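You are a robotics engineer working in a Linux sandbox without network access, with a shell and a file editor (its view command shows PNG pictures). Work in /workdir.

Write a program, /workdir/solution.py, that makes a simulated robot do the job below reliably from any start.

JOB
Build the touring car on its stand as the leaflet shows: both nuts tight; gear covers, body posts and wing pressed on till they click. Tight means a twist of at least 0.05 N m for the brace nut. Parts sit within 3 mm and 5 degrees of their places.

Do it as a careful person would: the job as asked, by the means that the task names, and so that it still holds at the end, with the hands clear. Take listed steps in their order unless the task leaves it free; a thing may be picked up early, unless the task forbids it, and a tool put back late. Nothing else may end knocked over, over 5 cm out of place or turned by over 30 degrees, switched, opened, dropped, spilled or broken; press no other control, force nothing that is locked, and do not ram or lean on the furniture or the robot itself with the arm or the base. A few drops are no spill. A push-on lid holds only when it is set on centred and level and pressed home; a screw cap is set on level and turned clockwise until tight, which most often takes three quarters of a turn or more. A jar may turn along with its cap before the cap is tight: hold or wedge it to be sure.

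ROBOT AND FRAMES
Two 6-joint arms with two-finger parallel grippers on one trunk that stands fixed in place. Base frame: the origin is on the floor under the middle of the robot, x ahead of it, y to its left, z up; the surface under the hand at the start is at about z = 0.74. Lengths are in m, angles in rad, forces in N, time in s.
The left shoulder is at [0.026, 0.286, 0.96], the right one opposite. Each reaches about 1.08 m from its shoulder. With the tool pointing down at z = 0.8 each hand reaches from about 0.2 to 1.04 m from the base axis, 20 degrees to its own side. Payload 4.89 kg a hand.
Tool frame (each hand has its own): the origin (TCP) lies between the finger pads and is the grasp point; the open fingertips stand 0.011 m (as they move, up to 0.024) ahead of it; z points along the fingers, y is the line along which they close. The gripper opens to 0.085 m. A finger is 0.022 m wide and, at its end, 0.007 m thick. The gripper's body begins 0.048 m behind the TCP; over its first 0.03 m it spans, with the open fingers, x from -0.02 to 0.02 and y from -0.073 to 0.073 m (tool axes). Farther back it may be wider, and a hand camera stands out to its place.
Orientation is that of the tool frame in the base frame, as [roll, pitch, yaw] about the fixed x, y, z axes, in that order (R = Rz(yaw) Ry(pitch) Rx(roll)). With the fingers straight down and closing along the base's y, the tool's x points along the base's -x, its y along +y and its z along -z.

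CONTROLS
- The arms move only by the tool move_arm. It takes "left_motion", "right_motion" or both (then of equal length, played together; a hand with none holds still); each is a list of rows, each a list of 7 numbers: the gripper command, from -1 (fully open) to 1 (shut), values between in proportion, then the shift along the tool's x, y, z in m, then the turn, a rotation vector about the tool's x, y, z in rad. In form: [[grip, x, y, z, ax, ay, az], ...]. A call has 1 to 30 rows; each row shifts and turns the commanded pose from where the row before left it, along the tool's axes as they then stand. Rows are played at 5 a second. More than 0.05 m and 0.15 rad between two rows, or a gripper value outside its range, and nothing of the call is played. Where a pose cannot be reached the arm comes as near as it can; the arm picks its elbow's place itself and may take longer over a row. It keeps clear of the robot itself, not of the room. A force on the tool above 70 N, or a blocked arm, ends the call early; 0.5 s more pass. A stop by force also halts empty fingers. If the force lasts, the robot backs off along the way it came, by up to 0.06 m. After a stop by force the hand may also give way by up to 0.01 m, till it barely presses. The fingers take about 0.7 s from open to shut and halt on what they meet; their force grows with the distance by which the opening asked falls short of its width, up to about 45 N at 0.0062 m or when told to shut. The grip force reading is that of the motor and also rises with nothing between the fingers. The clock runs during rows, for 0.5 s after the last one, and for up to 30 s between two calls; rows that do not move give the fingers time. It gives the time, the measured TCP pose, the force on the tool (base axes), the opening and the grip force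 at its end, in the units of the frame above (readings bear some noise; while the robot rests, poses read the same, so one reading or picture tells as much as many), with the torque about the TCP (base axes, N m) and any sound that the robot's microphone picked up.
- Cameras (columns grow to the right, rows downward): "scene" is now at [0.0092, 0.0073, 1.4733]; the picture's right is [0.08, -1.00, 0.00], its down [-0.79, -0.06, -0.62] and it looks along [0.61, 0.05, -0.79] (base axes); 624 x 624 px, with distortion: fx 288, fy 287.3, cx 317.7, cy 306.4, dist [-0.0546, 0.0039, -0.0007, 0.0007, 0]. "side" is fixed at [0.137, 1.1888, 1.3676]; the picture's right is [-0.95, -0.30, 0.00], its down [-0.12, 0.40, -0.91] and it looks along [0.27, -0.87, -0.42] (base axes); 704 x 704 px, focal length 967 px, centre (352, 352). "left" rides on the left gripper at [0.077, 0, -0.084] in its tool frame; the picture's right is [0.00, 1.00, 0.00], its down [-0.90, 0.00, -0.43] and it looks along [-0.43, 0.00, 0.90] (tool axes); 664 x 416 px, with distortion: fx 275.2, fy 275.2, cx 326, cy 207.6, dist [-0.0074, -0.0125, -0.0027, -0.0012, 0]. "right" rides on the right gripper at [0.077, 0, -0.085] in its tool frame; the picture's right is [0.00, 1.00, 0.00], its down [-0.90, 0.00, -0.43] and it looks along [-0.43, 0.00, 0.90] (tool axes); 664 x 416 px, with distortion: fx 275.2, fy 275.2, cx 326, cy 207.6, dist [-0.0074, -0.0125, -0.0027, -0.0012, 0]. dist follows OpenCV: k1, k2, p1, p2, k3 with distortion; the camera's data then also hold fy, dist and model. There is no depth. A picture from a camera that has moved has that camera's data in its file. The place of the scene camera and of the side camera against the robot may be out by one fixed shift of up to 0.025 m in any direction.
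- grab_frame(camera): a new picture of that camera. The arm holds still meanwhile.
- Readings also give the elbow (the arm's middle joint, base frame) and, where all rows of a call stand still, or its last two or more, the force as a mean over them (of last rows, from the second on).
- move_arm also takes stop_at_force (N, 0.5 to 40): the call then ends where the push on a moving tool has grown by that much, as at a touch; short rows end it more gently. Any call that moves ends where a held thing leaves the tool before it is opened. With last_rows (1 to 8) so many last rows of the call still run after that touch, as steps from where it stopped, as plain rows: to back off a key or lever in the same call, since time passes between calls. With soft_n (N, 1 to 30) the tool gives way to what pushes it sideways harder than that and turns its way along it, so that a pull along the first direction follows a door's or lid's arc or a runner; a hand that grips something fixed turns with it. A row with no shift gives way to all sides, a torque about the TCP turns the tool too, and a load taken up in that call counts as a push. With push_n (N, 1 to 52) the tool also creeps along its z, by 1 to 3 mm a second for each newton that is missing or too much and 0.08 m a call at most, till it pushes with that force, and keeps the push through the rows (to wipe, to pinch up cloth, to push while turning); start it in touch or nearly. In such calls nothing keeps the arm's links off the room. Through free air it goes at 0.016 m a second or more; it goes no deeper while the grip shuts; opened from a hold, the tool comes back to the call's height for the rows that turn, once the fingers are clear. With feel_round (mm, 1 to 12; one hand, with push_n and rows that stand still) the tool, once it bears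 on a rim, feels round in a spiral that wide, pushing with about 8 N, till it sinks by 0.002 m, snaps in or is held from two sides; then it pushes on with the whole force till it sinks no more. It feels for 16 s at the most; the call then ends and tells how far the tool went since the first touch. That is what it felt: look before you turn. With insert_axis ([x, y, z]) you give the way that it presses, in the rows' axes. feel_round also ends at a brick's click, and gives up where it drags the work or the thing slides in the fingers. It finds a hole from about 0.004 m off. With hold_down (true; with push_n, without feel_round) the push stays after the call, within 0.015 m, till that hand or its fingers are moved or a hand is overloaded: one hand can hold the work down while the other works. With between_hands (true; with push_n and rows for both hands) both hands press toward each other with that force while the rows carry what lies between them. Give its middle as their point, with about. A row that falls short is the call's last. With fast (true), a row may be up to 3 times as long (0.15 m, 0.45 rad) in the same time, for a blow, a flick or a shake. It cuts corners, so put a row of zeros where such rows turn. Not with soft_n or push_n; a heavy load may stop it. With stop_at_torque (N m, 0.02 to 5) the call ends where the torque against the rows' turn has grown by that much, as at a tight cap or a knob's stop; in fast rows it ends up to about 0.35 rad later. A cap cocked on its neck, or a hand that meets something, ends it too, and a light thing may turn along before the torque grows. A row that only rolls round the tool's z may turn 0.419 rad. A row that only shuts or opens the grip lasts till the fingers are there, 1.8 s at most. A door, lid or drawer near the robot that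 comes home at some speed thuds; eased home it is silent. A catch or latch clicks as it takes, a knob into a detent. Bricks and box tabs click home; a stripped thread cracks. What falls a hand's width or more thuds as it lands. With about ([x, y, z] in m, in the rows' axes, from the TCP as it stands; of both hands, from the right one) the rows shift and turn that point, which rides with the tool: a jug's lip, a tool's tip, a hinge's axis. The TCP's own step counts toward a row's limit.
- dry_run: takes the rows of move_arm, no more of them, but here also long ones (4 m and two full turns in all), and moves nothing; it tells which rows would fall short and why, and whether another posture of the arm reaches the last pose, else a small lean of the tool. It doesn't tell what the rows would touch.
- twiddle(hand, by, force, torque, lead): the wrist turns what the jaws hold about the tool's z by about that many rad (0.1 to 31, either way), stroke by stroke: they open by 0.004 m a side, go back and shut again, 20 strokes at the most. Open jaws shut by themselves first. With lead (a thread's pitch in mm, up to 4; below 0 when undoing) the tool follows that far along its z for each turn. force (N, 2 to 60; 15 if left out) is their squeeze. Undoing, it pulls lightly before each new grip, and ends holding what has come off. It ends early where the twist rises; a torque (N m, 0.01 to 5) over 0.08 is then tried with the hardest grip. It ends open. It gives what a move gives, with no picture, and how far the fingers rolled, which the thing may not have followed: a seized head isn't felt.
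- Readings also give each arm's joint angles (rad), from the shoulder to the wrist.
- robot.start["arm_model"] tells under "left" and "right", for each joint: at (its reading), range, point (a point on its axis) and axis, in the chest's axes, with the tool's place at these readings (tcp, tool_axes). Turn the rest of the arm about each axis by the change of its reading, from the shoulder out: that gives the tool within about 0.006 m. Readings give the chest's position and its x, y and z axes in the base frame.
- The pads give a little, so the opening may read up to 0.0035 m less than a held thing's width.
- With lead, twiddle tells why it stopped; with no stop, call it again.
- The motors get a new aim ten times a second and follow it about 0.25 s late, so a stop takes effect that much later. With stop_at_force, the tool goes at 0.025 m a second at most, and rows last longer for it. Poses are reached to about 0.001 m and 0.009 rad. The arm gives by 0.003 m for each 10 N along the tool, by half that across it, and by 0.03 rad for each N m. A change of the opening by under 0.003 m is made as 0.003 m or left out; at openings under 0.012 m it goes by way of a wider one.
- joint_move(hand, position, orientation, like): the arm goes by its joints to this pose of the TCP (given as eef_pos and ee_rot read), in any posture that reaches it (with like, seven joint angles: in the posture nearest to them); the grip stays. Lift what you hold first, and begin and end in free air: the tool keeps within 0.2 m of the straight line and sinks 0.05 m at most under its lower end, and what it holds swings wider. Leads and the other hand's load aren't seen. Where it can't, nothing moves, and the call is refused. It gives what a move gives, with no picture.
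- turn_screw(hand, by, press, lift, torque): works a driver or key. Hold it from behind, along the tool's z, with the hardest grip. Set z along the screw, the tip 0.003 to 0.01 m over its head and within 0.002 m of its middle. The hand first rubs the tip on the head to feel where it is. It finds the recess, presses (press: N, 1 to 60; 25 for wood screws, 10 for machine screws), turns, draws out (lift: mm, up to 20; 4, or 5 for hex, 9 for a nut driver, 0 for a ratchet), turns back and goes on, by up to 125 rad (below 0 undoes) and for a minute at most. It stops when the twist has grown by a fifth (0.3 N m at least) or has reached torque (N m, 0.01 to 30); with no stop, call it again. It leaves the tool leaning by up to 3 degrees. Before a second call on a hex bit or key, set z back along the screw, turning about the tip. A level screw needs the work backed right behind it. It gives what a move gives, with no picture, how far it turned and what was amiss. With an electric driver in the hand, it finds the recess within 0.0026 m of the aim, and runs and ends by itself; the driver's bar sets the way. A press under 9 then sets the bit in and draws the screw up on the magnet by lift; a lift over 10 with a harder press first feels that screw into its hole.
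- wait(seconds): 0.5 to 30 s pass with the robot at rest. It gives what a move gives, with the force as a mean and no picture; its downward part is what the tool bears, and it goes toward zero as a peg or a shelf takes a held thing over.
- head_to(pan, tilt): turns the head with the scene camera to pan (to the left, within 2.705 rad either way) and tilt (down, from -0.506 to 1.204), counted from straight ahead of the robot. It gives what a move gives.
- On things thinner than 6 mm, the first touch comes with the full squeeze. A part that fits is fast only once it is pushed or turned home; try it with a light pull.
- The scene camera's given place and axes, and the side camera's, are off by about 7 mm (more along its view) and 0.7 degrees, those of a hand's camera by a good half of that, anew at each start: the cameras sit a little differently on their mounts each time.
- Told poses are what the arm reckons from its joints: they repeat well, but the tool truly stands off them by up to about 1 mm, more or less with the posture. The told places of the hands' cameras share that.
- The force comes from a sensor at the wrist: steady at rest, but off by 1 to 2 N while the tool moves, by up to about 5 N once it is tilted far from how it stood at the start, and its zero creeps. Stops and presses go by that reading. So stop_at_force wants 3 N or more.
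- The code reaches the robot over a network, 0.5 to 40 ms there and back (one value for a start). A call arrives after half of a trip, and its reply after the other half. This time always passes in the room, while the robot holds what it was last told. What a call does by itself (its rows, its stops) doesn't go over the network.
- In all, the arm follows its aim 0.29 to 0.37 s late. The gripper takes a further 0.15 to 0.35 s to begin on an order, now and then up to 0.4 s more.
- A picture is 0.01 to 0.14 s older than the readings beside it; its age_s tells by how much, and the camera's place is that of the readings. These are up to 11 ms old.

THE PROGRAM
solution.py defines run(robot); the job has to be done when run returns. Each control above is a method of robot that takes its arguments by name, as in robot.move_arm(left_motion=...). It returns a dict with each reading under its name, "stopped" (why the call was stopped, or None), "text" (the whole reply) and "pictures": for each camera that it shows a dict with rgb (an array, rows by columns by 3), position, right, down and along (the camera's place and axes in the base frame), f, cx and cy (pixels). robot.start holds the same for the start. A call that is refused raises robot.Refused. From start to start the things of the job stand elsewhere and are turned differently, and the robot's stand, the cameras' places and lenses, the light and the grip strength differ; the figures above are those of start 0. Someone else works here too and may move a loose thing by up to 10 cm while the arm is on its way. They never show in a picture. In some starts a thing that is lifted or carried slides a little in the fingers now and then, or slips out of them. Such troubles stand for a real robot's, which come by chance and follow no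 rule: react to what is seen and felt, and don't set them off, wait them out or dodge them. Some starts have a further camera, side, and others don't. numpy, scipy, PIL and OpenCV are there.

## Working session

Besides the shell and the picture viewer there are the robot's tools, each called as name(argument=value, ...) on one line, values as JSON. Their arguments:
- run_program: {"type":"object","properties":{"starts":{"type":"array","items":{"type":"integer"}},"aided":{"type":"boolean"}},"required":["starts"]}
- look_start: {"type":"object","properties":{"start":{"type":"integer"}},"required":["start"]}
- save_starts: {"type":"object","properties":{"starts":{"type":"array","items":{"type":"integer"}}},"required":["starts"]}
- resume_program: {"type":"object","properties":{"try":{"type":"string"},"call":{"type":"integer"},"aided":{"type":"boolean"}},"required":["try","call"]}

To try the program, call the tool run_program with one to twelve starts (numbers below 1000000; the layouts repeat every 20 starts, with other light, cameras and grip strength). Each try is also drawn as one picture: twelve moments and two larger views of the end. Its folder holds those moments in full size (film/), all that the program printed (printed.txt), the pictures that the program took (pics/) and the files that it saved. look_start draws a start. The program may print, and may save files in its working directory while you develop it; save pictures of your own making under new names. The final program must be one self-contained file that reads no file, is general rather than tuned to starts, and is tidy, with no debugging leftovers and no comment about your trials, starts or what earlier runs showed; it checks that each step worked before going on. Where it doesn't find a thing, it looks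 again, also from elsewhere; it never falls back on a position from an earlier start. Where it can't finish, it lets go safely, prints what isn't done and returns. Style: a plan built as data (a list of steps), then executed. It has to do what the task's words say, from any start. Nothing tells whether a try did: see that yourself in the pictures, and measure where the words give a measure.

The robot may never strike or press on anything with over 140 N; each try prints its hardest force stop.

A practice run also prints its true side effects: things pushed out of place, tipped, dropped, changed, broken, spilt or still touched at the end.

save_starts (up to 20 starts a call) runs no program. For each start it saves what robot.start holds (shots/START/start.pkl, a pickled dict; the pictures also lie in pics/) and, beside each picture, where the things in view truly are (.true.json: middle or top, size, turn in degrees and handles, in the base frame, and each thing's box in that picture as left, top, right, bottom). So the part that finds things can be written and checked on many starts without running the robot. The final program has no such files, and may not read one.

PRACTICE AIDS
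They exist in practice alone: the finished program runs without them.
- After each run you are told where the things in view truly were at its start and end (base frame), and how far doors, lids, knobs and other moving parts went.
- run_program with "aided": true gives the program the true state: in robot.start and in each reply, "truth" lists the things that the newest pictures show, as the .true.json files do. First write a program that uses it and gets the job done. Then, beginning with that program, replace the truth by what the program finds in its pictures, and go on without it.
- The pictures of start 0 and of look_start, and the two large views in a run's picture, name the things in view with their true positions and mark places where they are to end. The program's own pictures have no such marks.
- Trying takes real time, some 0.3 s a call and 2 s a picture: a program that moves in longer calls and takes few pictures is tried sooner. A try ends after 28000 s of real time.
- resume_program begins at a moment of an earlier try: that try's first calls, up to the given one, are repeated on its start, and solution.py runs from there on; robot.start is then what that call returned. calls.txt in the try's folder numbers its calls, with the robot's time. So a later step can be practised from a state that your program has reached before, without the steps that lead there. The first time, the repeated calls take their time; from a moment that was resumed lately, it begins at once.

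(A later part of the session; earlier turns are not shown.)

```bash
cd /workdir; ls; wc -l src/*.py; cat src/c_kinds.py
```

```text
data
old
pics
runs
shots
solution.py
src
start0
tmp
tools
   265 src/a_geom.py
   139 src/b_shapes.py
   107 src/c_kinds.py
   207 src/c_view.py
   218 src/d_hand.py
   314 src/e_find.py
   271 src/f_grasp.py
   209 src/g_scout.py
   343 src/h_build.py
    62 src/x_debug.py
    43 src/z_plan.py
  2178 total
@dataclass(eq=False)
class Kind:
    """A sort of part. key is the colour it is noticed by; spin is the axis it is round about, if any;
    twin says that a half turn about its z leaves it the same, plain that its top and bottom look much alike,
    hollow that it has a flat top and is open below, soft that it squashes in a grip, tippy that it easily
    topples toward its x."""
    name: str
    key: str
    spin: np.ndarray = None
    twin: bool = False
    plain: bool = False
    hollow: bool = False
    soft: bool = False
    tippy: bool = False
    count: int = 1

    def __post_init__(self):
        self.shape = SHAPES[self.name]
        hulls = [ConvexHull(s.corners) for s in self.shape.solids]
        keyed = np.array([h.area * (s.colour == self.key) for h, s in zip(hulls, self.shape.solids)])
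        self.key_point = np.average(self.shape.centres, axis=0, weights=keyed)
        self.key_area = keyed.sum() / 4
        self.mass_point = np.average(self.shape.centres, axis=0, weights=[h.volume for h in hulls])
        self.ups = self.resting_ways()
        self.toppled = max(self.ups, key=lambda up: up @ (Z - X))

    def resting_ways(self):
        """The directions that can point up while the part lies still, upright first."""
        around = np.array([np.cos(np.arange(24) * 15 * DEG), np.sin(np.arange(24) * 15 * DEG), np.zeros(24)])
        ups = [Z]
        for plane in faces_and_edges(self.shape.corners)[0]:
            foot = self.shape.corners[self.shape.corners @ plane[:3] + plane[3] > -0.3]
            wide = ((foot - self.mass_point) @ swing(Z, plane[:3]) @ around).max(axis=0).min() > 0.4
            if wide and all(self.apart(-plane[:3], up) > 12 * DEG for up in ups):
                ups.append(-plane[:3])
        return ups

    def apart(self, a, b):
        """The angle between two directions of the part, as far as its symmetry tells them apart."""
        if self.spin is not None:
            return abs(angle_between(a, self.spin) - angle_between(b, self.spin))
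        return min(angle_between(a, b * flip) for flip in ([1, 1, 1], [-1, -1, 1])[:1 + self.twin])

    def resting(self, up, yaw, place):
        """The pose in which the part lies with its key point over the place."""
        rot = turn(Z, yaw) @ swing(up, Z)
        x, y, _ = rot @ self.key_point
        return pose_of(place - np.array([x, y, (self.shape.corners @ up).min()]), rot)


KINDS = {kind.name: kind for kind in (
    Kind('axle', 'cream', spin=Y, twin=True, count=2), Kind('deck', 'green', twin=True), Kind('shaft', 'red', spin=X),
    Kind('battery', 'purple', twin=True, plain=True), Kind('wing', 'teal', tippy=True),
    Kind('cover', 'orange', twin=True, hollow=True, count=2), Kind('brace', 'yellow', twin=True), Kind('servo', 'blue'),
    Kind('control', 'green', twin=True), Kind('motor', 'white', spin=X), Kind('bumper', 'grey', plain=True, soft=True),
    Kind('nut', 'brass', spin=Z, count=2), Kind('receiver', 'white', twin=True, plain=True),
    Kind('post', 'white', spin=Z, count=2))}


@dataclass(eq=False)
class Part:
    """One part. Its pose is in the base frame while it is loose and in the car's once it is fitted;
    it is None while the part is in a hand or has not been found."""
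    kind: Kind
    pose: np.ndarray = None
    fitted: bool = False
    last_seen: np.ndarray = None


class Bench:
    """What is known of the workplace. The mat's frame is the car's, but stays put when the chassis shifts."""

    def __init__(self, car):
        self.car = car
        self.mat = pose_of(car[:3, 3], turn(Z, heading(car)))
        self.parts = [Part(kind) for kind in KINDS.values() for _ in range(kind.count)]
        self.mishaps = []

    def wariness(self, tool):
        """A cost for tool poses like those at which something went wrong before."""
        steps = [np.abs(offset(pose, tool)) for pose in self.mishaps]
        return 2.5 * sum(step[:3].max() < 15 and step[3:].max() < 12 * DEG for step in steps)

    def things(self, but=None):
        """The shapes on the mat with their poses."""
        return [(CHASSIS, self.car), (FIXTURES, self.mat)] + [
            (part.kind.shape, self.car @ part.pose if part.fitted else part.pose)
            for part in self.parts if part.pose is not None and part is not but]

    def obstacles(self, but=None):
        return [(ROOM, self.mat)] + self.things(but)

    def level(self, points):
        """The height of the mat or the table under the points."""
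        low, high = MAT.corners.min(axis=0), MAT.corners.max(axis=0)
        local = moved(inverse(self.mat), points)
        return self.mat[2, 3] + low[2] * ((local < low + 4) | (local > high - 4))[..., :2].any(axis=-1)

    def inward(self, place):
        """The level way from the place to the nearest one that is a hand's width from the table's edges."""
        local = moved(inverse(self.mat), place)
        return (local.clip((-330, -200, -math.inf), (440, math.inf, math.inf)) - local) @ self.mat[:3, :3].T

    def holds(self, place):
        """Whether a part of the kit can lie there."""
        x, y, _ = moved(inverse(self.mat), place)
        return abs(x) < 530 and -300 < y < (125 if abs(x) < 175 else 260)
```

```bash
cd /workdir; cat src/b_shapes.py; cat tmp/c714.py
```

```text
# ---------------------------------------------------------------------------
# The kit. The car's frame lies on the mat under the chassis: x to the rear, z up.
# ---------------------------------------------------------------------------

PLATE = 22.0


def rounded(a, b, corner):
    return [(sx * (a - dx), sy * (b - dy)) for sx in (-1, 1) for sy in (-1, 1) for dx, dy in ((0, corner), (corner, 0))]


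def block(a, b, top, colour, chamfer=1.5):
    """A box with a chamfer round its foot."""
    levels = ((chamfer, 0), (0, chamfer), (0, top))
    return Solid(np.array([(sx * (a - c), sy * (b - c), z) for sx in (-1, 1) for sy in (-1, 1) for c, z in levels]), colour)


def tray(x, y, length, width):
    section = ((0, 0), (0, 4.5), (1.5, 6), (2.4, 6), (2.4, 0))
    wall = lambda centre, half, side: [(centre + side * (half + out), PLATE + up) for out, up in section]
    a, b = length / 2, width / 2
    return ([prism(wall(y, b, side), 0, (x - a - 2.4, x + a + 2.4), 'black') for side in (-1, 1)]
            + [prism(wall(x, a, side), 1, (y - b, y + b), 'black') for side in (-1, 1)])


def chassis_shape():
    plate = [prism(outline, 2, (18.4, PLATE), 'white') for outline in (
        [(sx * x, sy * y) for sx in (-1, 1) for sy in (-1, 1) for x, y in ((70.6, 54), (87.6, 22))],
        [(x, s * 22) for s in (-1, 1) for x in (-130, -87.6)],
        [(x, s * y) for s in (-1, 1) for x, y in ((-130, 22), (-142, 30), (-160, 30))],
        [(x, s * y) for s in (-1, 1) for x, y in ((87.6, 22), (140, 22), (160, 10))])]
    gearbox = mirrored([box((77, 93.5), (12.2, 17), (PLATE, 51.5), 'black'),
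                        box((93.5, 106.5), (12.2, 17), (PLATE, 35.5), 'black'),
                        box((106.5, 123), (12.2, 17), (PLATE, 51.5), 'black'),
                        box((77, 80.5), (4.5, 12.2), (PLATE, 51.5), 'black')], 1)
    gearbox += [box((77, 80.5), (-4.5, 4.5), (PLATE, 37), 'black'),
                box((120, 123), (-12.2, 12.2), (PLATE, 51.5), 'black'),
                rod(2, (131, 0), [(PLATE, 9), (61.5, 9)], 'red'),
                rod(2, (131, 0), [(61.5, 5.5), (74.5, 5.5)], 'white')]
    studs = [solid for x in (-32, 60) for solid in (rod(2, (x, -35), [(PLATE, 9), (40.3, 9)], 'red'),
                                                    rod(2, (x, -35), [(40.3, 4), (53, 4)], 'white'))]
    cradle = [box((x - 2.8, x + 2.8), ys, (PLATE, top), 'red') for x in (16, 44)
              for ys, top in (((9.1, 12.6), 44), ((12.6, 41.6), 27.5), ((41.6, 45.1), 44))]
    cradle += [box(xs, (20.1, 34.1), (PLATE, 33), 'red') for xs in ((4.5, 7.5), (52.5, 55.5))]
    ends = mirrored([rod(2, (-151.5, 16), [(PLATE, 5.6), (40, 5.6)], 'black')], 1)
    ends += [box((146.2, 157.8), (-9, 9), (PLATE, 51), 'black'), box((149.7, 154.3), (-5.7, 5.7), (51, 62), 'black')]
    trays = (tray(14, -35, 73.2, 31.2) + tray(-56, -35, 21.2, 27.2)
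             + tray(-55.3, 33, 16.4, 33.2) + tray(-16.5, 33, 31.2, 27.2))
    return Shape(plate + mirrored(gearbox, 0) + studs + cradle + ends + trays, spacing=2)


def fixture_shape():
    """What stands fixed on the mat: the stand with its pegs, and the rests and chocks for loose parts."""
    def lump(x, y, length, width, top):
        return box((x - length / 2, x + length / 2), (y - width / 2, y + width / 2), (0, top), 'grey')

    stand = [lump(40, 57.5, 12, 4, 21), lump(90, 29, 5, 5, 21)]
    chocks = [lump(x, 70, 5, 18, 3) for x in (225.5, 259)]
    paired = mirrored(stand + chocks, 1) + [lump(90, -130, 6, 28, 8), lump(322, -20, 4, 4, 4)]
    brace_rests = [lump(x, -197, 6, 20, 8) for x in (-197.5, -133)]
    cradle = [lump(x, y, 5, width, top) for x in (114, 142)
              for y, width, top in ((-213.5, 3.5, 19), (-197.5, 28.5, 3), (-181.5, 3.5, 19))]
    shaft_rests = [lump(x, -198, 6, 13, 20) for x in (208, 339)]
    return Shape(mirrored(paired, 0) + brace_rests + cradle + shaft_rests + [lump(0, 0, 114, 60, 19)], spacing=2)


def holes(places, faces, diameter):
    return [((*place, z), normal, diameter) for place in places for z, normal in zip(faces, (-Z, Z))]


CHASSIS, FIXTURES = chassis_shape(), fixture_shape()
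MAT = box((-365, 365), (-246, 94), (-8, 0), 'grey', traced=False)
ROOM = Shape([MAT, box((-900, 1500), (-700, 400), (-60, -8), 'green', traced=False),  # table
              prism([(122, -8), (240, 208), (340, -8)], 0, (-168, 168), 'white'),  # leaflet
              box((-900, 1500), (380, 500), (-8, 900), 'white', traced=False),  # wall
              box((-400, 400), (200, 380), (480, 900), 'grey', traced=False),  # shelf
              box((545, 1500), (-60, 380), (-8, 70), 'grey', traced=False),  # the next table's things
              box((545, 1500), (120, 380), (70, 250), 'white', traced=False)], spacing=8)

SHAPES = dict(
    battery=Shape([block(36, 15, 19, 'purple')]),
    brace=Shape([prism(rounded(54, 7, 1.5), 2, (0, 4), 'yellow'), box((-18, 18), (-4, 4), (4, 12), 'yellow')],
                holes([(-46, 0), (46, 0)], (0, 4), 5)),
    nut=Shape([rod(2, (0, 0), [(0, 10), (3, 10)], 'brass'), rod(2, (0, 0), [(3, 16), (13, 16)], 'brass')],
              holes([(0, 0)], (0, 13), 4.2), spacing=1),
    control=Shape([box((-15, 15), (-13, 13), (0, 8.5), 'black'), box((-15, 15), (-13, 13), (8.5, 11.5), 'green')]
                  + [box((-15, 15), (y - 0.9, y + 0.9), (11.5, 20), 'green') for y in np.linspace(-11.6, 11.6, 7)]),
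    servo=Shape([box((-7.5, 7.5), (-16, 16), (0, 27), 'blue'), rod(2, (0, -10), [(27, 11), (30, 11)], 'black'),
                 prism([(4, -14), (4, -6), (-15, -8), (-15, -12)], 2, (30, 32.5), 'white')]),
    receiver=Shape([block(10, 13, 16, 'white')]),
    motor=Shape([rod(0, (0, 0), [(-22, 28), (-15, 28)], 'black'), rod(0, (0, 0), [(-15, 28), (22, 28)], 'white'),
                 rod(0, (0, 0), [(22, 3), (26, 3)], 'white'), rod(0, (0, 0), [(26, 17.5), (32, 17.5)], 'brass')]),
    axle=Shape([rod(1, (0, 0), [(-3, 25.5), (3, 25.5)], 'cream')]
               + mirrored([rod(1, (0, 0), [(3, 22), (9.5, 22), (11, 19.5)], 'cream'),
                           rod(1, (0, 0), [(11, 12), (17, 12)], 'white'), rod(1, (0, 0), [(17, 6), (58, 6)], 'white'),
                           rod(1, (0, 0), [(58, 54), (61, 60), (79, 60), (82, 54)], 'black')], 1),
               [((0, s * y, 0), (0, s * out, 0), 46) for s in (-1, 1) for y, out in ((58, -1), (82, 1))]),
    shaft=Shape([rod(0, (0, 0), [(-76, 6), (56, 6)], 'red'), rod(0, (0, 0), [(56, 36.5), (62, 36.5)], 'white'),
                 rod(0, (0, 0), [(62, 6), (76, 6)], 'red')]
                + mirrored([rod(0, (0, 0), [(76, 8), (81, 8)], 'white'),
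                            rod(0, (0, 0), [(81, 10.5), (82, 10.5), (86, 6)], 'grey')], 0)),
    cover=Shape([box((-26, 26), (-20, 20), (10, 12.5), 'orange')]
                + mirrored([box((-26, 26), (17.5, 20), (0, 10), 'orange')], 1)
                + mirrored([box((23.5, 26), (-17.5, 17.5), (0, 10), 'orange')], 0)),
    deck=Shape([prism(rounded(140, 11, 3), 2, (0, 3), 'black'), box((-20, 20), (-5, 5), (3, 13), 'green')],
               holes([(-131, 0), (131, 0)], (0, 3), 6.5), spacing=2),
    post=Shape([rod(2, (0, 0), [(0, 13), (19, 13), (20, 11)], 'white'), rod(2, (0, 0), [(20, 6.4), (32, 5.2)], 'white')],
               [((0, 0, 0), -Z, 7)], spacing=1),
    wing=Shape([box((-5.85, 5.85), (-9.4, 9.4), (0, 21), 'teal'),
                prism([(-10.3, 21.3), (-10.3, 27.8), (20, 32.2), (20, 28)], 1, (-48, 48), 'teal')]
               + mirrored([prism([(-11, 18.3), (-11, 30.4), (21.6, 36.3), (21.6, 18.3)], 1, (48, 50), 'teal')], 1)),
    bumper=Shape([prism([(-16.2, 0)] + [(x, s * y) for s in (-1, 1) for x, y in
                                        ((-12.6, 27), (-3, 44), (0, 46), (8.5, 46), (11, 43.5))], 2, (0, 16), 'grey')],
                 holes([(0, -16), (0, 16)], (0, 16), 7)),
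)


def tip_reach(opening):
    """How far the fingertips stand ahead of the TCP."""
    return math.sqrt(57.5 ** 2 - (opening / 2 - 5.5) ** 2) - 33


@functools.cache
def gripper_shape(opening):
    """Fingers and palm in the tool's frame."""
    tip, pad = tip_reach(opening), opening / 2
    finger = [box((-11, 11), (pad, pad + 7.5), (tip - 37.5, tip), 'black'),
              prism([(pad + 7.5, tip - 6), (pad + 13, tip - 6), (pad + 32, tip - 43), (pad + 7.5, tip - 43)],
                    0, (-8, 8), 'black'),
              prism([(pad, tip - 37.5), (pad + 32, tip - 41), (pad + 32, tip - 55), (42, -75), (0, -75), (0, -48)],
                    0, (-20, 20), 'black')]
    return Shape(mirrored(finger, 1), spacing=3)


WRIST_SHAPE = Shape([rod(2, (0, 0), [(-150, 90), (-104, 80), (-70, 76)], 'black'),
                     rod(2, (0, 0), [(-300, 100), (-150, 90)], 'black'),
                     box((-57, 100), (-15, 15), (-121, -84), 'black')], spacing=8)
JOINTS_SHAPE = Shape([rod(0, (0, 0), [(-50, 84), (160, 84)], 'black'),
                      rod(1, (100, 0), [(-45, 84), (190, 84)], 'black')], spacing=8)
import sys; sys.path.insert(0,'/workdir/tools')
from dev import *
loadsrc(*ALL)
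L=pickle.load(open('runs/026_start714/log.pkl','rb'))
class R: start=L['start']
for call in (639,653):
    e=[e for e in L['log'] if e['call']==call][0]
    B=Builder(R); B.bench=bench=Bench(e['car']); bench.mat=e['mat']
    for p,(n,pose,f) in zip(bench.parts,e['parts']): p.pose,p.fitted=pose,f
    h=B.hands[0]; tool=e['hands']['left']['pose']
    print(call,e['tag'],np.round(inverse(bench.mat)@tool,2),h.posture(tool))
    part=min((p for p in bench.parts if p.kind.name=='post'),key=lambda p:np.linalg.norm(p.pose[:3,3]-tool[:3,3]))
    for d in (0,8,12,26):
        t=tool@pose_of(d*Z)
        print(d,[(nm,sorted((round(gap(s,at,[th],40),1),shape_name(th[0]) if th[0] is not ROOM else 'ROOM') for th in bench.obstacles(but=part))[:2]) for nm,(s,at) in zip(('wrist','joints','grip'),h.arm(t)+[(gripper_shape(25),t)])])
```

```bash
cd /workdir; cat src/f_grasp.py
```

```text
# ---------------------------------------------------------------------------
# Choosing how to take a part and where to bring it
# ---------------------------------------------------------------------------

# Where the pads can bear on each part: the axis they close along and the box between them.
PINCHES = dict(
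    battery=[(1, (-36, 36), (-15, 15), (2, 19)), (0, (-36, 36), (-15, 15), (2, 19)), (2, (-36, 36), (-15, 15), (0, 19))],
    brace=[(1, (-18, 18), (-4, 4), (4, 12)), (1, (-50, 50), (-7, 7), (0, 4))],
    nut=[(1, (-1, 1), (-8, 8), (3, 13)), (2, (-3, 3), (-3, 3), (0, 13))],
    control=[(1, (-15, 15), (-13, 13), (0, 18)), (0, (-15, 15), (-13, 13), (0, 20)), (2, (-15, 15), (-13, 13), (0, 20))],
    servo=[(1, (-7.5, 7.5), (-16, 16), (0, 27)), (0, (-7.5, 7.5), (-16, 16), (0, 27))],
    receiver=[(1, (-10, 10), (-13, 13), (2, 16)), (0, (-10, 10), (-13, 13), (2, 16)), (2, (-10, 10), (-13, 13), (0, 16))],
    motor=[(0, (-22, 32), (-5, 5), (-6, 6)), (1, (-22, 22), (-14, 14), (-1, 1))],
    axle=[(0, (-3, 3), ys, (-1, 1)) for ys in ((-58, -17), (17, 58))],
    shaft=[(1, (-70, 50), (-3, 3), (-1, 1))],
    cover=[(1, (-26, 26), (-20, 20), (0, 12.5)), (0, (-26, 26), (-20, 20), (0, 12.5))],
    deck=[(1, (-20, 20), (-5, 5), (3, 13)), (1, (-60, 60), (-11, 11), (0, 3))],
    post=[(1, (-1, 1), (-6.5, 6.5), (0, 19)), (2, (-2, 2), (-2, 2), (0, 32))],
    wing=[(0, (-10.3, 20), (-46, 46), (21.5, 28)), (1, (-5.85, 5.85), (-9.4, 9.4), (0, 19))],
    bumper=[(0, (-14, 11), (-32, 32), (0, 16)), (2, (-10, 11), (-30, 30), (0, 16))],
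)
HALF_TURN = pose_of(rot=turn(Z, math.pi))
APPROACH = 26  # how far from a part the hand takes its last look
STEEPEST = 56 * DEG  # the tool's greatest lean
CHANCE = np.random.default_rng(0)  # varies how a part is laid down from one attempt to the next


@dataclass(eq=False)
class Grasp:
    """A pose of the tool in a part's frame, the width between the pads, and a cost for its weaknesses."""
    tool: np.ndarray
    width: float
    cost: float


@dataclass(eq=False)
class Move:
    """How a hand is to take a part that lies at the pose, and where it is to leave it: at the target, which is
    a resting place in the base frame if aside, else a seat in the car's frame."""
    hand: Hand
    pose: np.ndarray
    grasp: Grasp
    opening: float
    pull: np.ndarray
    target: np.ndarray
    release: float
    aside: bool


@functools.cache
def grasps_at(kind, pinch, along):
    """The grasps of one pinch in which the fingers point along the given direction of the part."""
    axis, *spans = pinch
    close, width = np.eye(3)[axis], np.ptp(spans[axis])
    frame = np.c_[cross(close, along), close, along]
    ticks = [[np.mean(span)] if k == axis else np.linspace(*span, round(np.ptp(span) / 1.5) + 1)
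             for k, span in enumerate(spans)]
    (us, middles, vs), mass = (np.array(list(itertools.product(*ticks))) @ frame).T, kind.mass_point @ frame
    start = np.clip(mass[0], us.min(), us.max()) if np.ptp(us) > 12 else us.mean()
    found = []
    for centre in start + np.array([0, -2, 2, -4, 4, -8, 8, -14, 14, -22, 22, -30, 30, -38, 38]):
        under = np.abs(us - centre) < 10
        if not under.any() or np.ptp(us[under]) <= min(5.5, np.ptp(us) - 0.1):
            continue
        for depth in (2.5, 3.5, 5, 6, 7, 9, 12, 16):
            tip = vs[under].min() + depth
            held = under & (vs < tip - 0.9)
            u, v = us[held], vs[held]
            extent, bearing = math.hypot(u.max() - u.min(), v.max() - v.min()), u.mean()
            cost = (0.09 * max(0, 9 - depth) ** 2 + 0.02 * depth + 25 / (extent + 2)
                    + 0.05 * (bearing - centre) ** 2 + 0.08 * abs(bearing - mass[0]))
            found.append(Grasp(pose_of(frame @ [centre, middles[0], tip - tip_reach(width)], frame), width, cost))
    return found


def grasps(kind, up):
    """The grasps in which the tool doesn't lean too far while that direction of the part points up."""
    found = []
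    for pinch in PINCHES[kind.name]:
        for angle in range(0, 360, 15):
            along = turn(np.eye(3)[pinch[0]], angle * DEG) @ (X if pinch[0] == 2 else -Z)
            if along @ up < -math.cos(STEEPEST):
                found += grasps_at(kind, pinch, tuple(along))
    return found


@functools.cache
def encloses(kind, grasp):
    """Whether the fingers get round the part without touching it elsewhere."""
    return gap(gripper_shape(round(grasp.width + 2)), grasp.tool, [(kind.shape, np.eye(4))], 0.5) > 0.2


def equivalents(kind, pose):
    """The poses in which the part looks the same; one that is round about a level axis keeps its z up."""
    if kind.spin is None:
        return [pose, pose @ HALF_TURN][:1 + kind.twin]
    axis, top = pose[:3, :3] @ kind.spin, X if kind.spin[2] else Z
    up = unit(np.cross(np.cross(axis, Z + 0.03 * X * (abs(axis[2]) > 0.99)), axis))
    level = pose_of(pose[:3, 3], np.c_[axis, up, np.cross(axis, up)] @ np.c_[kind.spin, top, np.cross(kind.spin, top)].T)
    if kind.spin[2]:
        return [level @ pose_of(rot=turn(Z, angle * DEG)) for angle in range(0, 360, 30 if abs(axis[2]) > 0.7 else 180)]
    return [level, level @ HALF_TURN][:1 + kind.twin]


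def backed(tool):
    return tool @ pose_of(-APPROACH * Z)


def lean(tool):
    return math.acos(np.clip(-tool[2, 2], -1, 1))


def finger_room(tools, width, things, margins):
    """The best opening for the fingers at these tool poses and a cost for its tightness. The first of the things
    is the room, whose surfaces they may come nearer to."""
    def clearance(opening, others, least):
        for tool in tools:
            least = gap(gripper_shape(round(opening)), tool, others, least, enough=0.8) if least > 0.8 else least
        return least

    ground, play, opening = clearance(width, things[:1], 3), 0, width
    for margin in margins if ground > 0.8 and clearance(width, things[1:], 1) > 0.8 else ():
        if margin / 2 > play and width + margin <= OPEN and clearance(width + margin, things[:1], 1) > 0.8:
            clear = clearance(width + margin, things[1:], min(margin / 2, 4))
            play, opening = max((play, opening), (clear + 0.01 * margin, width + margin))
    return opening, 6 / play + 3 / ground - 2.45 if play > 0.9 else math.inf


def arm_room(hand, tools, bench, things):
    """Whether the arm reaches the tool poses, and higher up, with its wrist and camera clear."""
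    return (all(hand.reaches(tool, bench.mat[2, 3]) for tool in tools + [shifted(tools[-1], 50 * Z)])
            and all(gap(*shape, things, 7) > 6 for tool in tools for shape in hand.arm(tool)))


def way_out(kind, pose, things):
    """The level pull, mostly none, after which the part can be lifted freely."""
    def tightest(ways):
        return min(gap(kind.shape, shifted(pose, way), things, 2, enough=-3) for way in ways)

    rises, now = np.outer((3, 6, 12, 24), Z), tightest([Z])
    if tightest(rises) > min(now, 1.2) - 0.8:
        return np.zeros(3)
    for length in (4, 8, 12, 18, 26):
        pulls = [length * turn(Z, angle * DEG) @ X + Z for angle in range(0, 360, 30)]
        room, pull = max(((tightest(pull + rises), pull) for pull in pulls
                          if tightest([0.5 * pull, pull]) > min(now, 0.6) - 0.5),
                         key=lambda pair: pair[0], default=(0, None))
        if room > 1.9:
            return pull
    return np.zeros(3)


def edge_poses(bench, kind):
    """Poses in which a toppled part leans out over the mat's edge behind the car, so that a finger can get under it."""
    pose = kind.resting(kind.toppled, 0, np.zeros(3))
    corners = moved(pose, kind.shape.corners)
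    x = MAT.corners[:, 0].max() - 2.5 - corners[corners[:, 2] < 0.5, 0].max()
    return [bench.mat @ shifted(pose, (x, y, 0)) for y in range(-130, 41, 10)]


def free_poses(bench, kind, up, things):
    """Poses in which the part lies on the mat with that side up, between the two arms and away from the car,
    the roomiest first. A tippy part is stood on its rear edge, from which it settles without rocking over."""
    if kind.tippy and up is kind.toppled:
        return edge_poses(bench, kind)
    up = turn(Y, -2.5 * DEG) @ up if kind.tippy and up is Z else up
    taken = KDTree(np.vstack([moved(inverse(bench.mat) @ at, shape.points[::3]) for shape, at in things[1:]])[:, :2])
    places, found = grid((294, 14), (77, 7), (0, 1)) - 154 * Y, []
    for yaw in range(0, 360, 45):
        pose = kind.resting(up, yaw * DEG, np.zeros(3))
        spots = places[:, None] + moved(pose, kind.shape.points[::len(kind.shape.points) // 40 + 1])
        fine = ((bench.level(moved(bench.mat, spots)) == bench.mat[2, 3])
                & ((spots[..., 1] < -100) | (np.abs(spots[..., 0]) > 190))).all(axis=1)
        room = taken.query(spots[fine, :, :2])[0].min(axis=1).clip(0, 45)
        middles = moved(bench.mat, places[fine])
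        costs = 0.08 * np.abs(middles[:, 1]) + 0.35 * bench.inward(middles)[:, 0] - room + CHANCE.uniform(0, 8)
        found += [(costs[k], bench.mat @ shifted(pose, places[fine][k])) for k in np.argsort(costs)[:40] if room[k] > 6]
    return [pose for _, pose in sorted(found, key=lambda pair: pair[0])]


def restings(bench, things, poses, hand, kind, grasp):
    """A way to lay the part down in one of the poses, as (cost, pose, opening to let go).
    Where the fingers would meet the mat first, it is let go from a little higher."""
    release = min(OPEN, grasp.width + 10)
    for pose in poses:
        drop = max(0, bench.mat[2, 3] + 1 - lowest([(gripper_shape(round(grasp.width)), pose @ grasp.tool)]))
        target = shifted(pose, drop * Z)
        tools = [target @ grasp.tool, shifted(target @ grasp.tool, 20 * Z)]
        if drop > 7:
            break
        if (not bench.wariness(tools[0]) and arm_room(hand, tools, bench, things)
                and gap(kind.shape, target, things[1:], 6) > 5
                and gap(gripper_shape(round(release)), tools[0], things[1:], 5) > 4):
            return [((4 if kind.tippy else 1.5) * drop, target, release)]
    return []


class Planner:
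    """Finds the cheapest moves for a loose part."""

    def __init__(self, bench, hands, part):
        self.bench, self.hands, self.kind = bench, hands, part.kind
        self.things = bench.obstacles(but=part)
        self.pull = way_out(part.kind, part.pose, bench.things(but=part))
        poses = equivalents(part.kind, part.pose)
        self.options = [(grasp.cost + 5 * lean(pose @ grasp.tool) ** 2, pose, grasp)
                        for pose in poses[:(len(poses) + 1) // 2] for grasp in grasps(part.kind, pose[2, :3])]

    def to_seat(self, seat, fussy):
        """The move that brings the part straight to its seat, if there is one; if fussy, only with a firm grasp."""
        steepest = 1 * DEG if seat.screwed else 16 * DEG if fussy else 46 * DEG
        options = [(cost + 9 * lean(grasp.tool) ** 2, pose, grasp, seat) for cost, pose, grasp in self.options
                   if lean(grasp.tool) < steepest and grasp.cost < (6 if fussy else 12)
                   and not (seat.screwed and abs(grasp.tool[0, 3]) > 0.1)]
        return self.cheapest(options, self.seatings, aside=False)

    def aside(self):
        """The move to a free place within reach of both hands, where the part lies upright, or else so that
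        it can be turned upright from there."""
        bench, kind, things = self.bench, self.kind, self.things
        for ups in [[Z, kind.toppled], [-X], [-Z], [X, Y, -Y]] if kind.tippy else [[Z], [X, -X, Y, -Y]]:
            rests = [(up, free_poses(bench, kind, up, things)) for up in ups
                     if any(kind.apart(up, rest) < 15 * DEG for rest in kind.ups)]
            options = [(cost + 5 * angle_between(-up, grasp.tool[:3, 2]) ** 2, pose, grasp, poses)
                       for cost, pose, grasp in self.options for up, poses in rests
                       if abs(up @ grasp.tool[:3, 1]) < 0.1 and up @ grasp.tool[:3, 2] < -math.cos(STEEPEST)]
            if move := self.cheapest(options, self.restings, aside=True):
                return move
        return None

    def cheapest(self, options, ends, aside):
        best, bound = None, math.inf
        for cost, pose, grasp, end in sorted(options, key=lambda option: option[0]):
            if cost + 1 > bound:
                break
            tool = pose @ grasp.tool
            takers = [(hand, flip) for hand in self.hands for flip in (np.eye(4), HALF_TURN)
                      if hand.reaches(tool @ flip, self.bench.mat[2, 3])]
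            if not takers or not encloses(self.kind, grasp):
                continue
            way = [tool, backed(tool), shifted(tool, self.pull + 10 * Z)]
            opening, tightness = finger_room(way, grasp.width, self.things, (12, 7, 4))
            for hand, flip in takers:
                if cost + tightness < bound and arm_room(hand, [at @ flip for at in way], self.bench, self.things):
                    held = Grasp(grasp.tool @ flip, grasp.width, grasp.cost)
                    so_far = cost + tightness + hand.strain(tool @ flip) + self.bench.wariness(tool @ flip)
                    for more, target, release in ends(hand, held, end, bound - so_far):
                        if so_far + more < bound:
                            bound = so_far + more
                            best = Move(hand, pose, held, opening, self.pull, target, release, aside)
        return best

    def restings(self, hand, grasp, poses, _):
        return restings(self.bench, self.things, poses, hand, self.kind, grasp)

    def seatings(self, hand, grasp, seat, bound):
        """A way to seat the part with this grasp, as (cost, pose in the car's frame, opening to let go)."""
        found = []
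        for target in seat.poses:
            tool = target @ grasp.tool
            if hand.reaches(placed := self.bench.car @ tool, self.bench.mat[2, 3]):
                eye = (tool @ hand.mount)[:3, 3]
                outlook = 0.015 * math.hypot(eye[0] - 0.7 * target[0, 3], eye[1]) + 0.02 * max(0, 70 - eye[2] + tool[2, 3])
                found.append((outlook + hand.strain(placed) + self.bench.wariness(placed), target))
        for cost, target in sorted(found, key=lambda pair: pair[0]):
            tools = [self.bench.car @ shifted(target, way) @ grasp.tool for way in [np.zeros(3), *seat.way]]
            if cost < bound:
                release, tightness = finger_room(tools, grasp.width, self.things, (8, 4))
                if cost + tightness < bound and arm_room(hand, tools, self.bench, self.things):
                    bound = cost + tightness
                    yield bound, target, release
```

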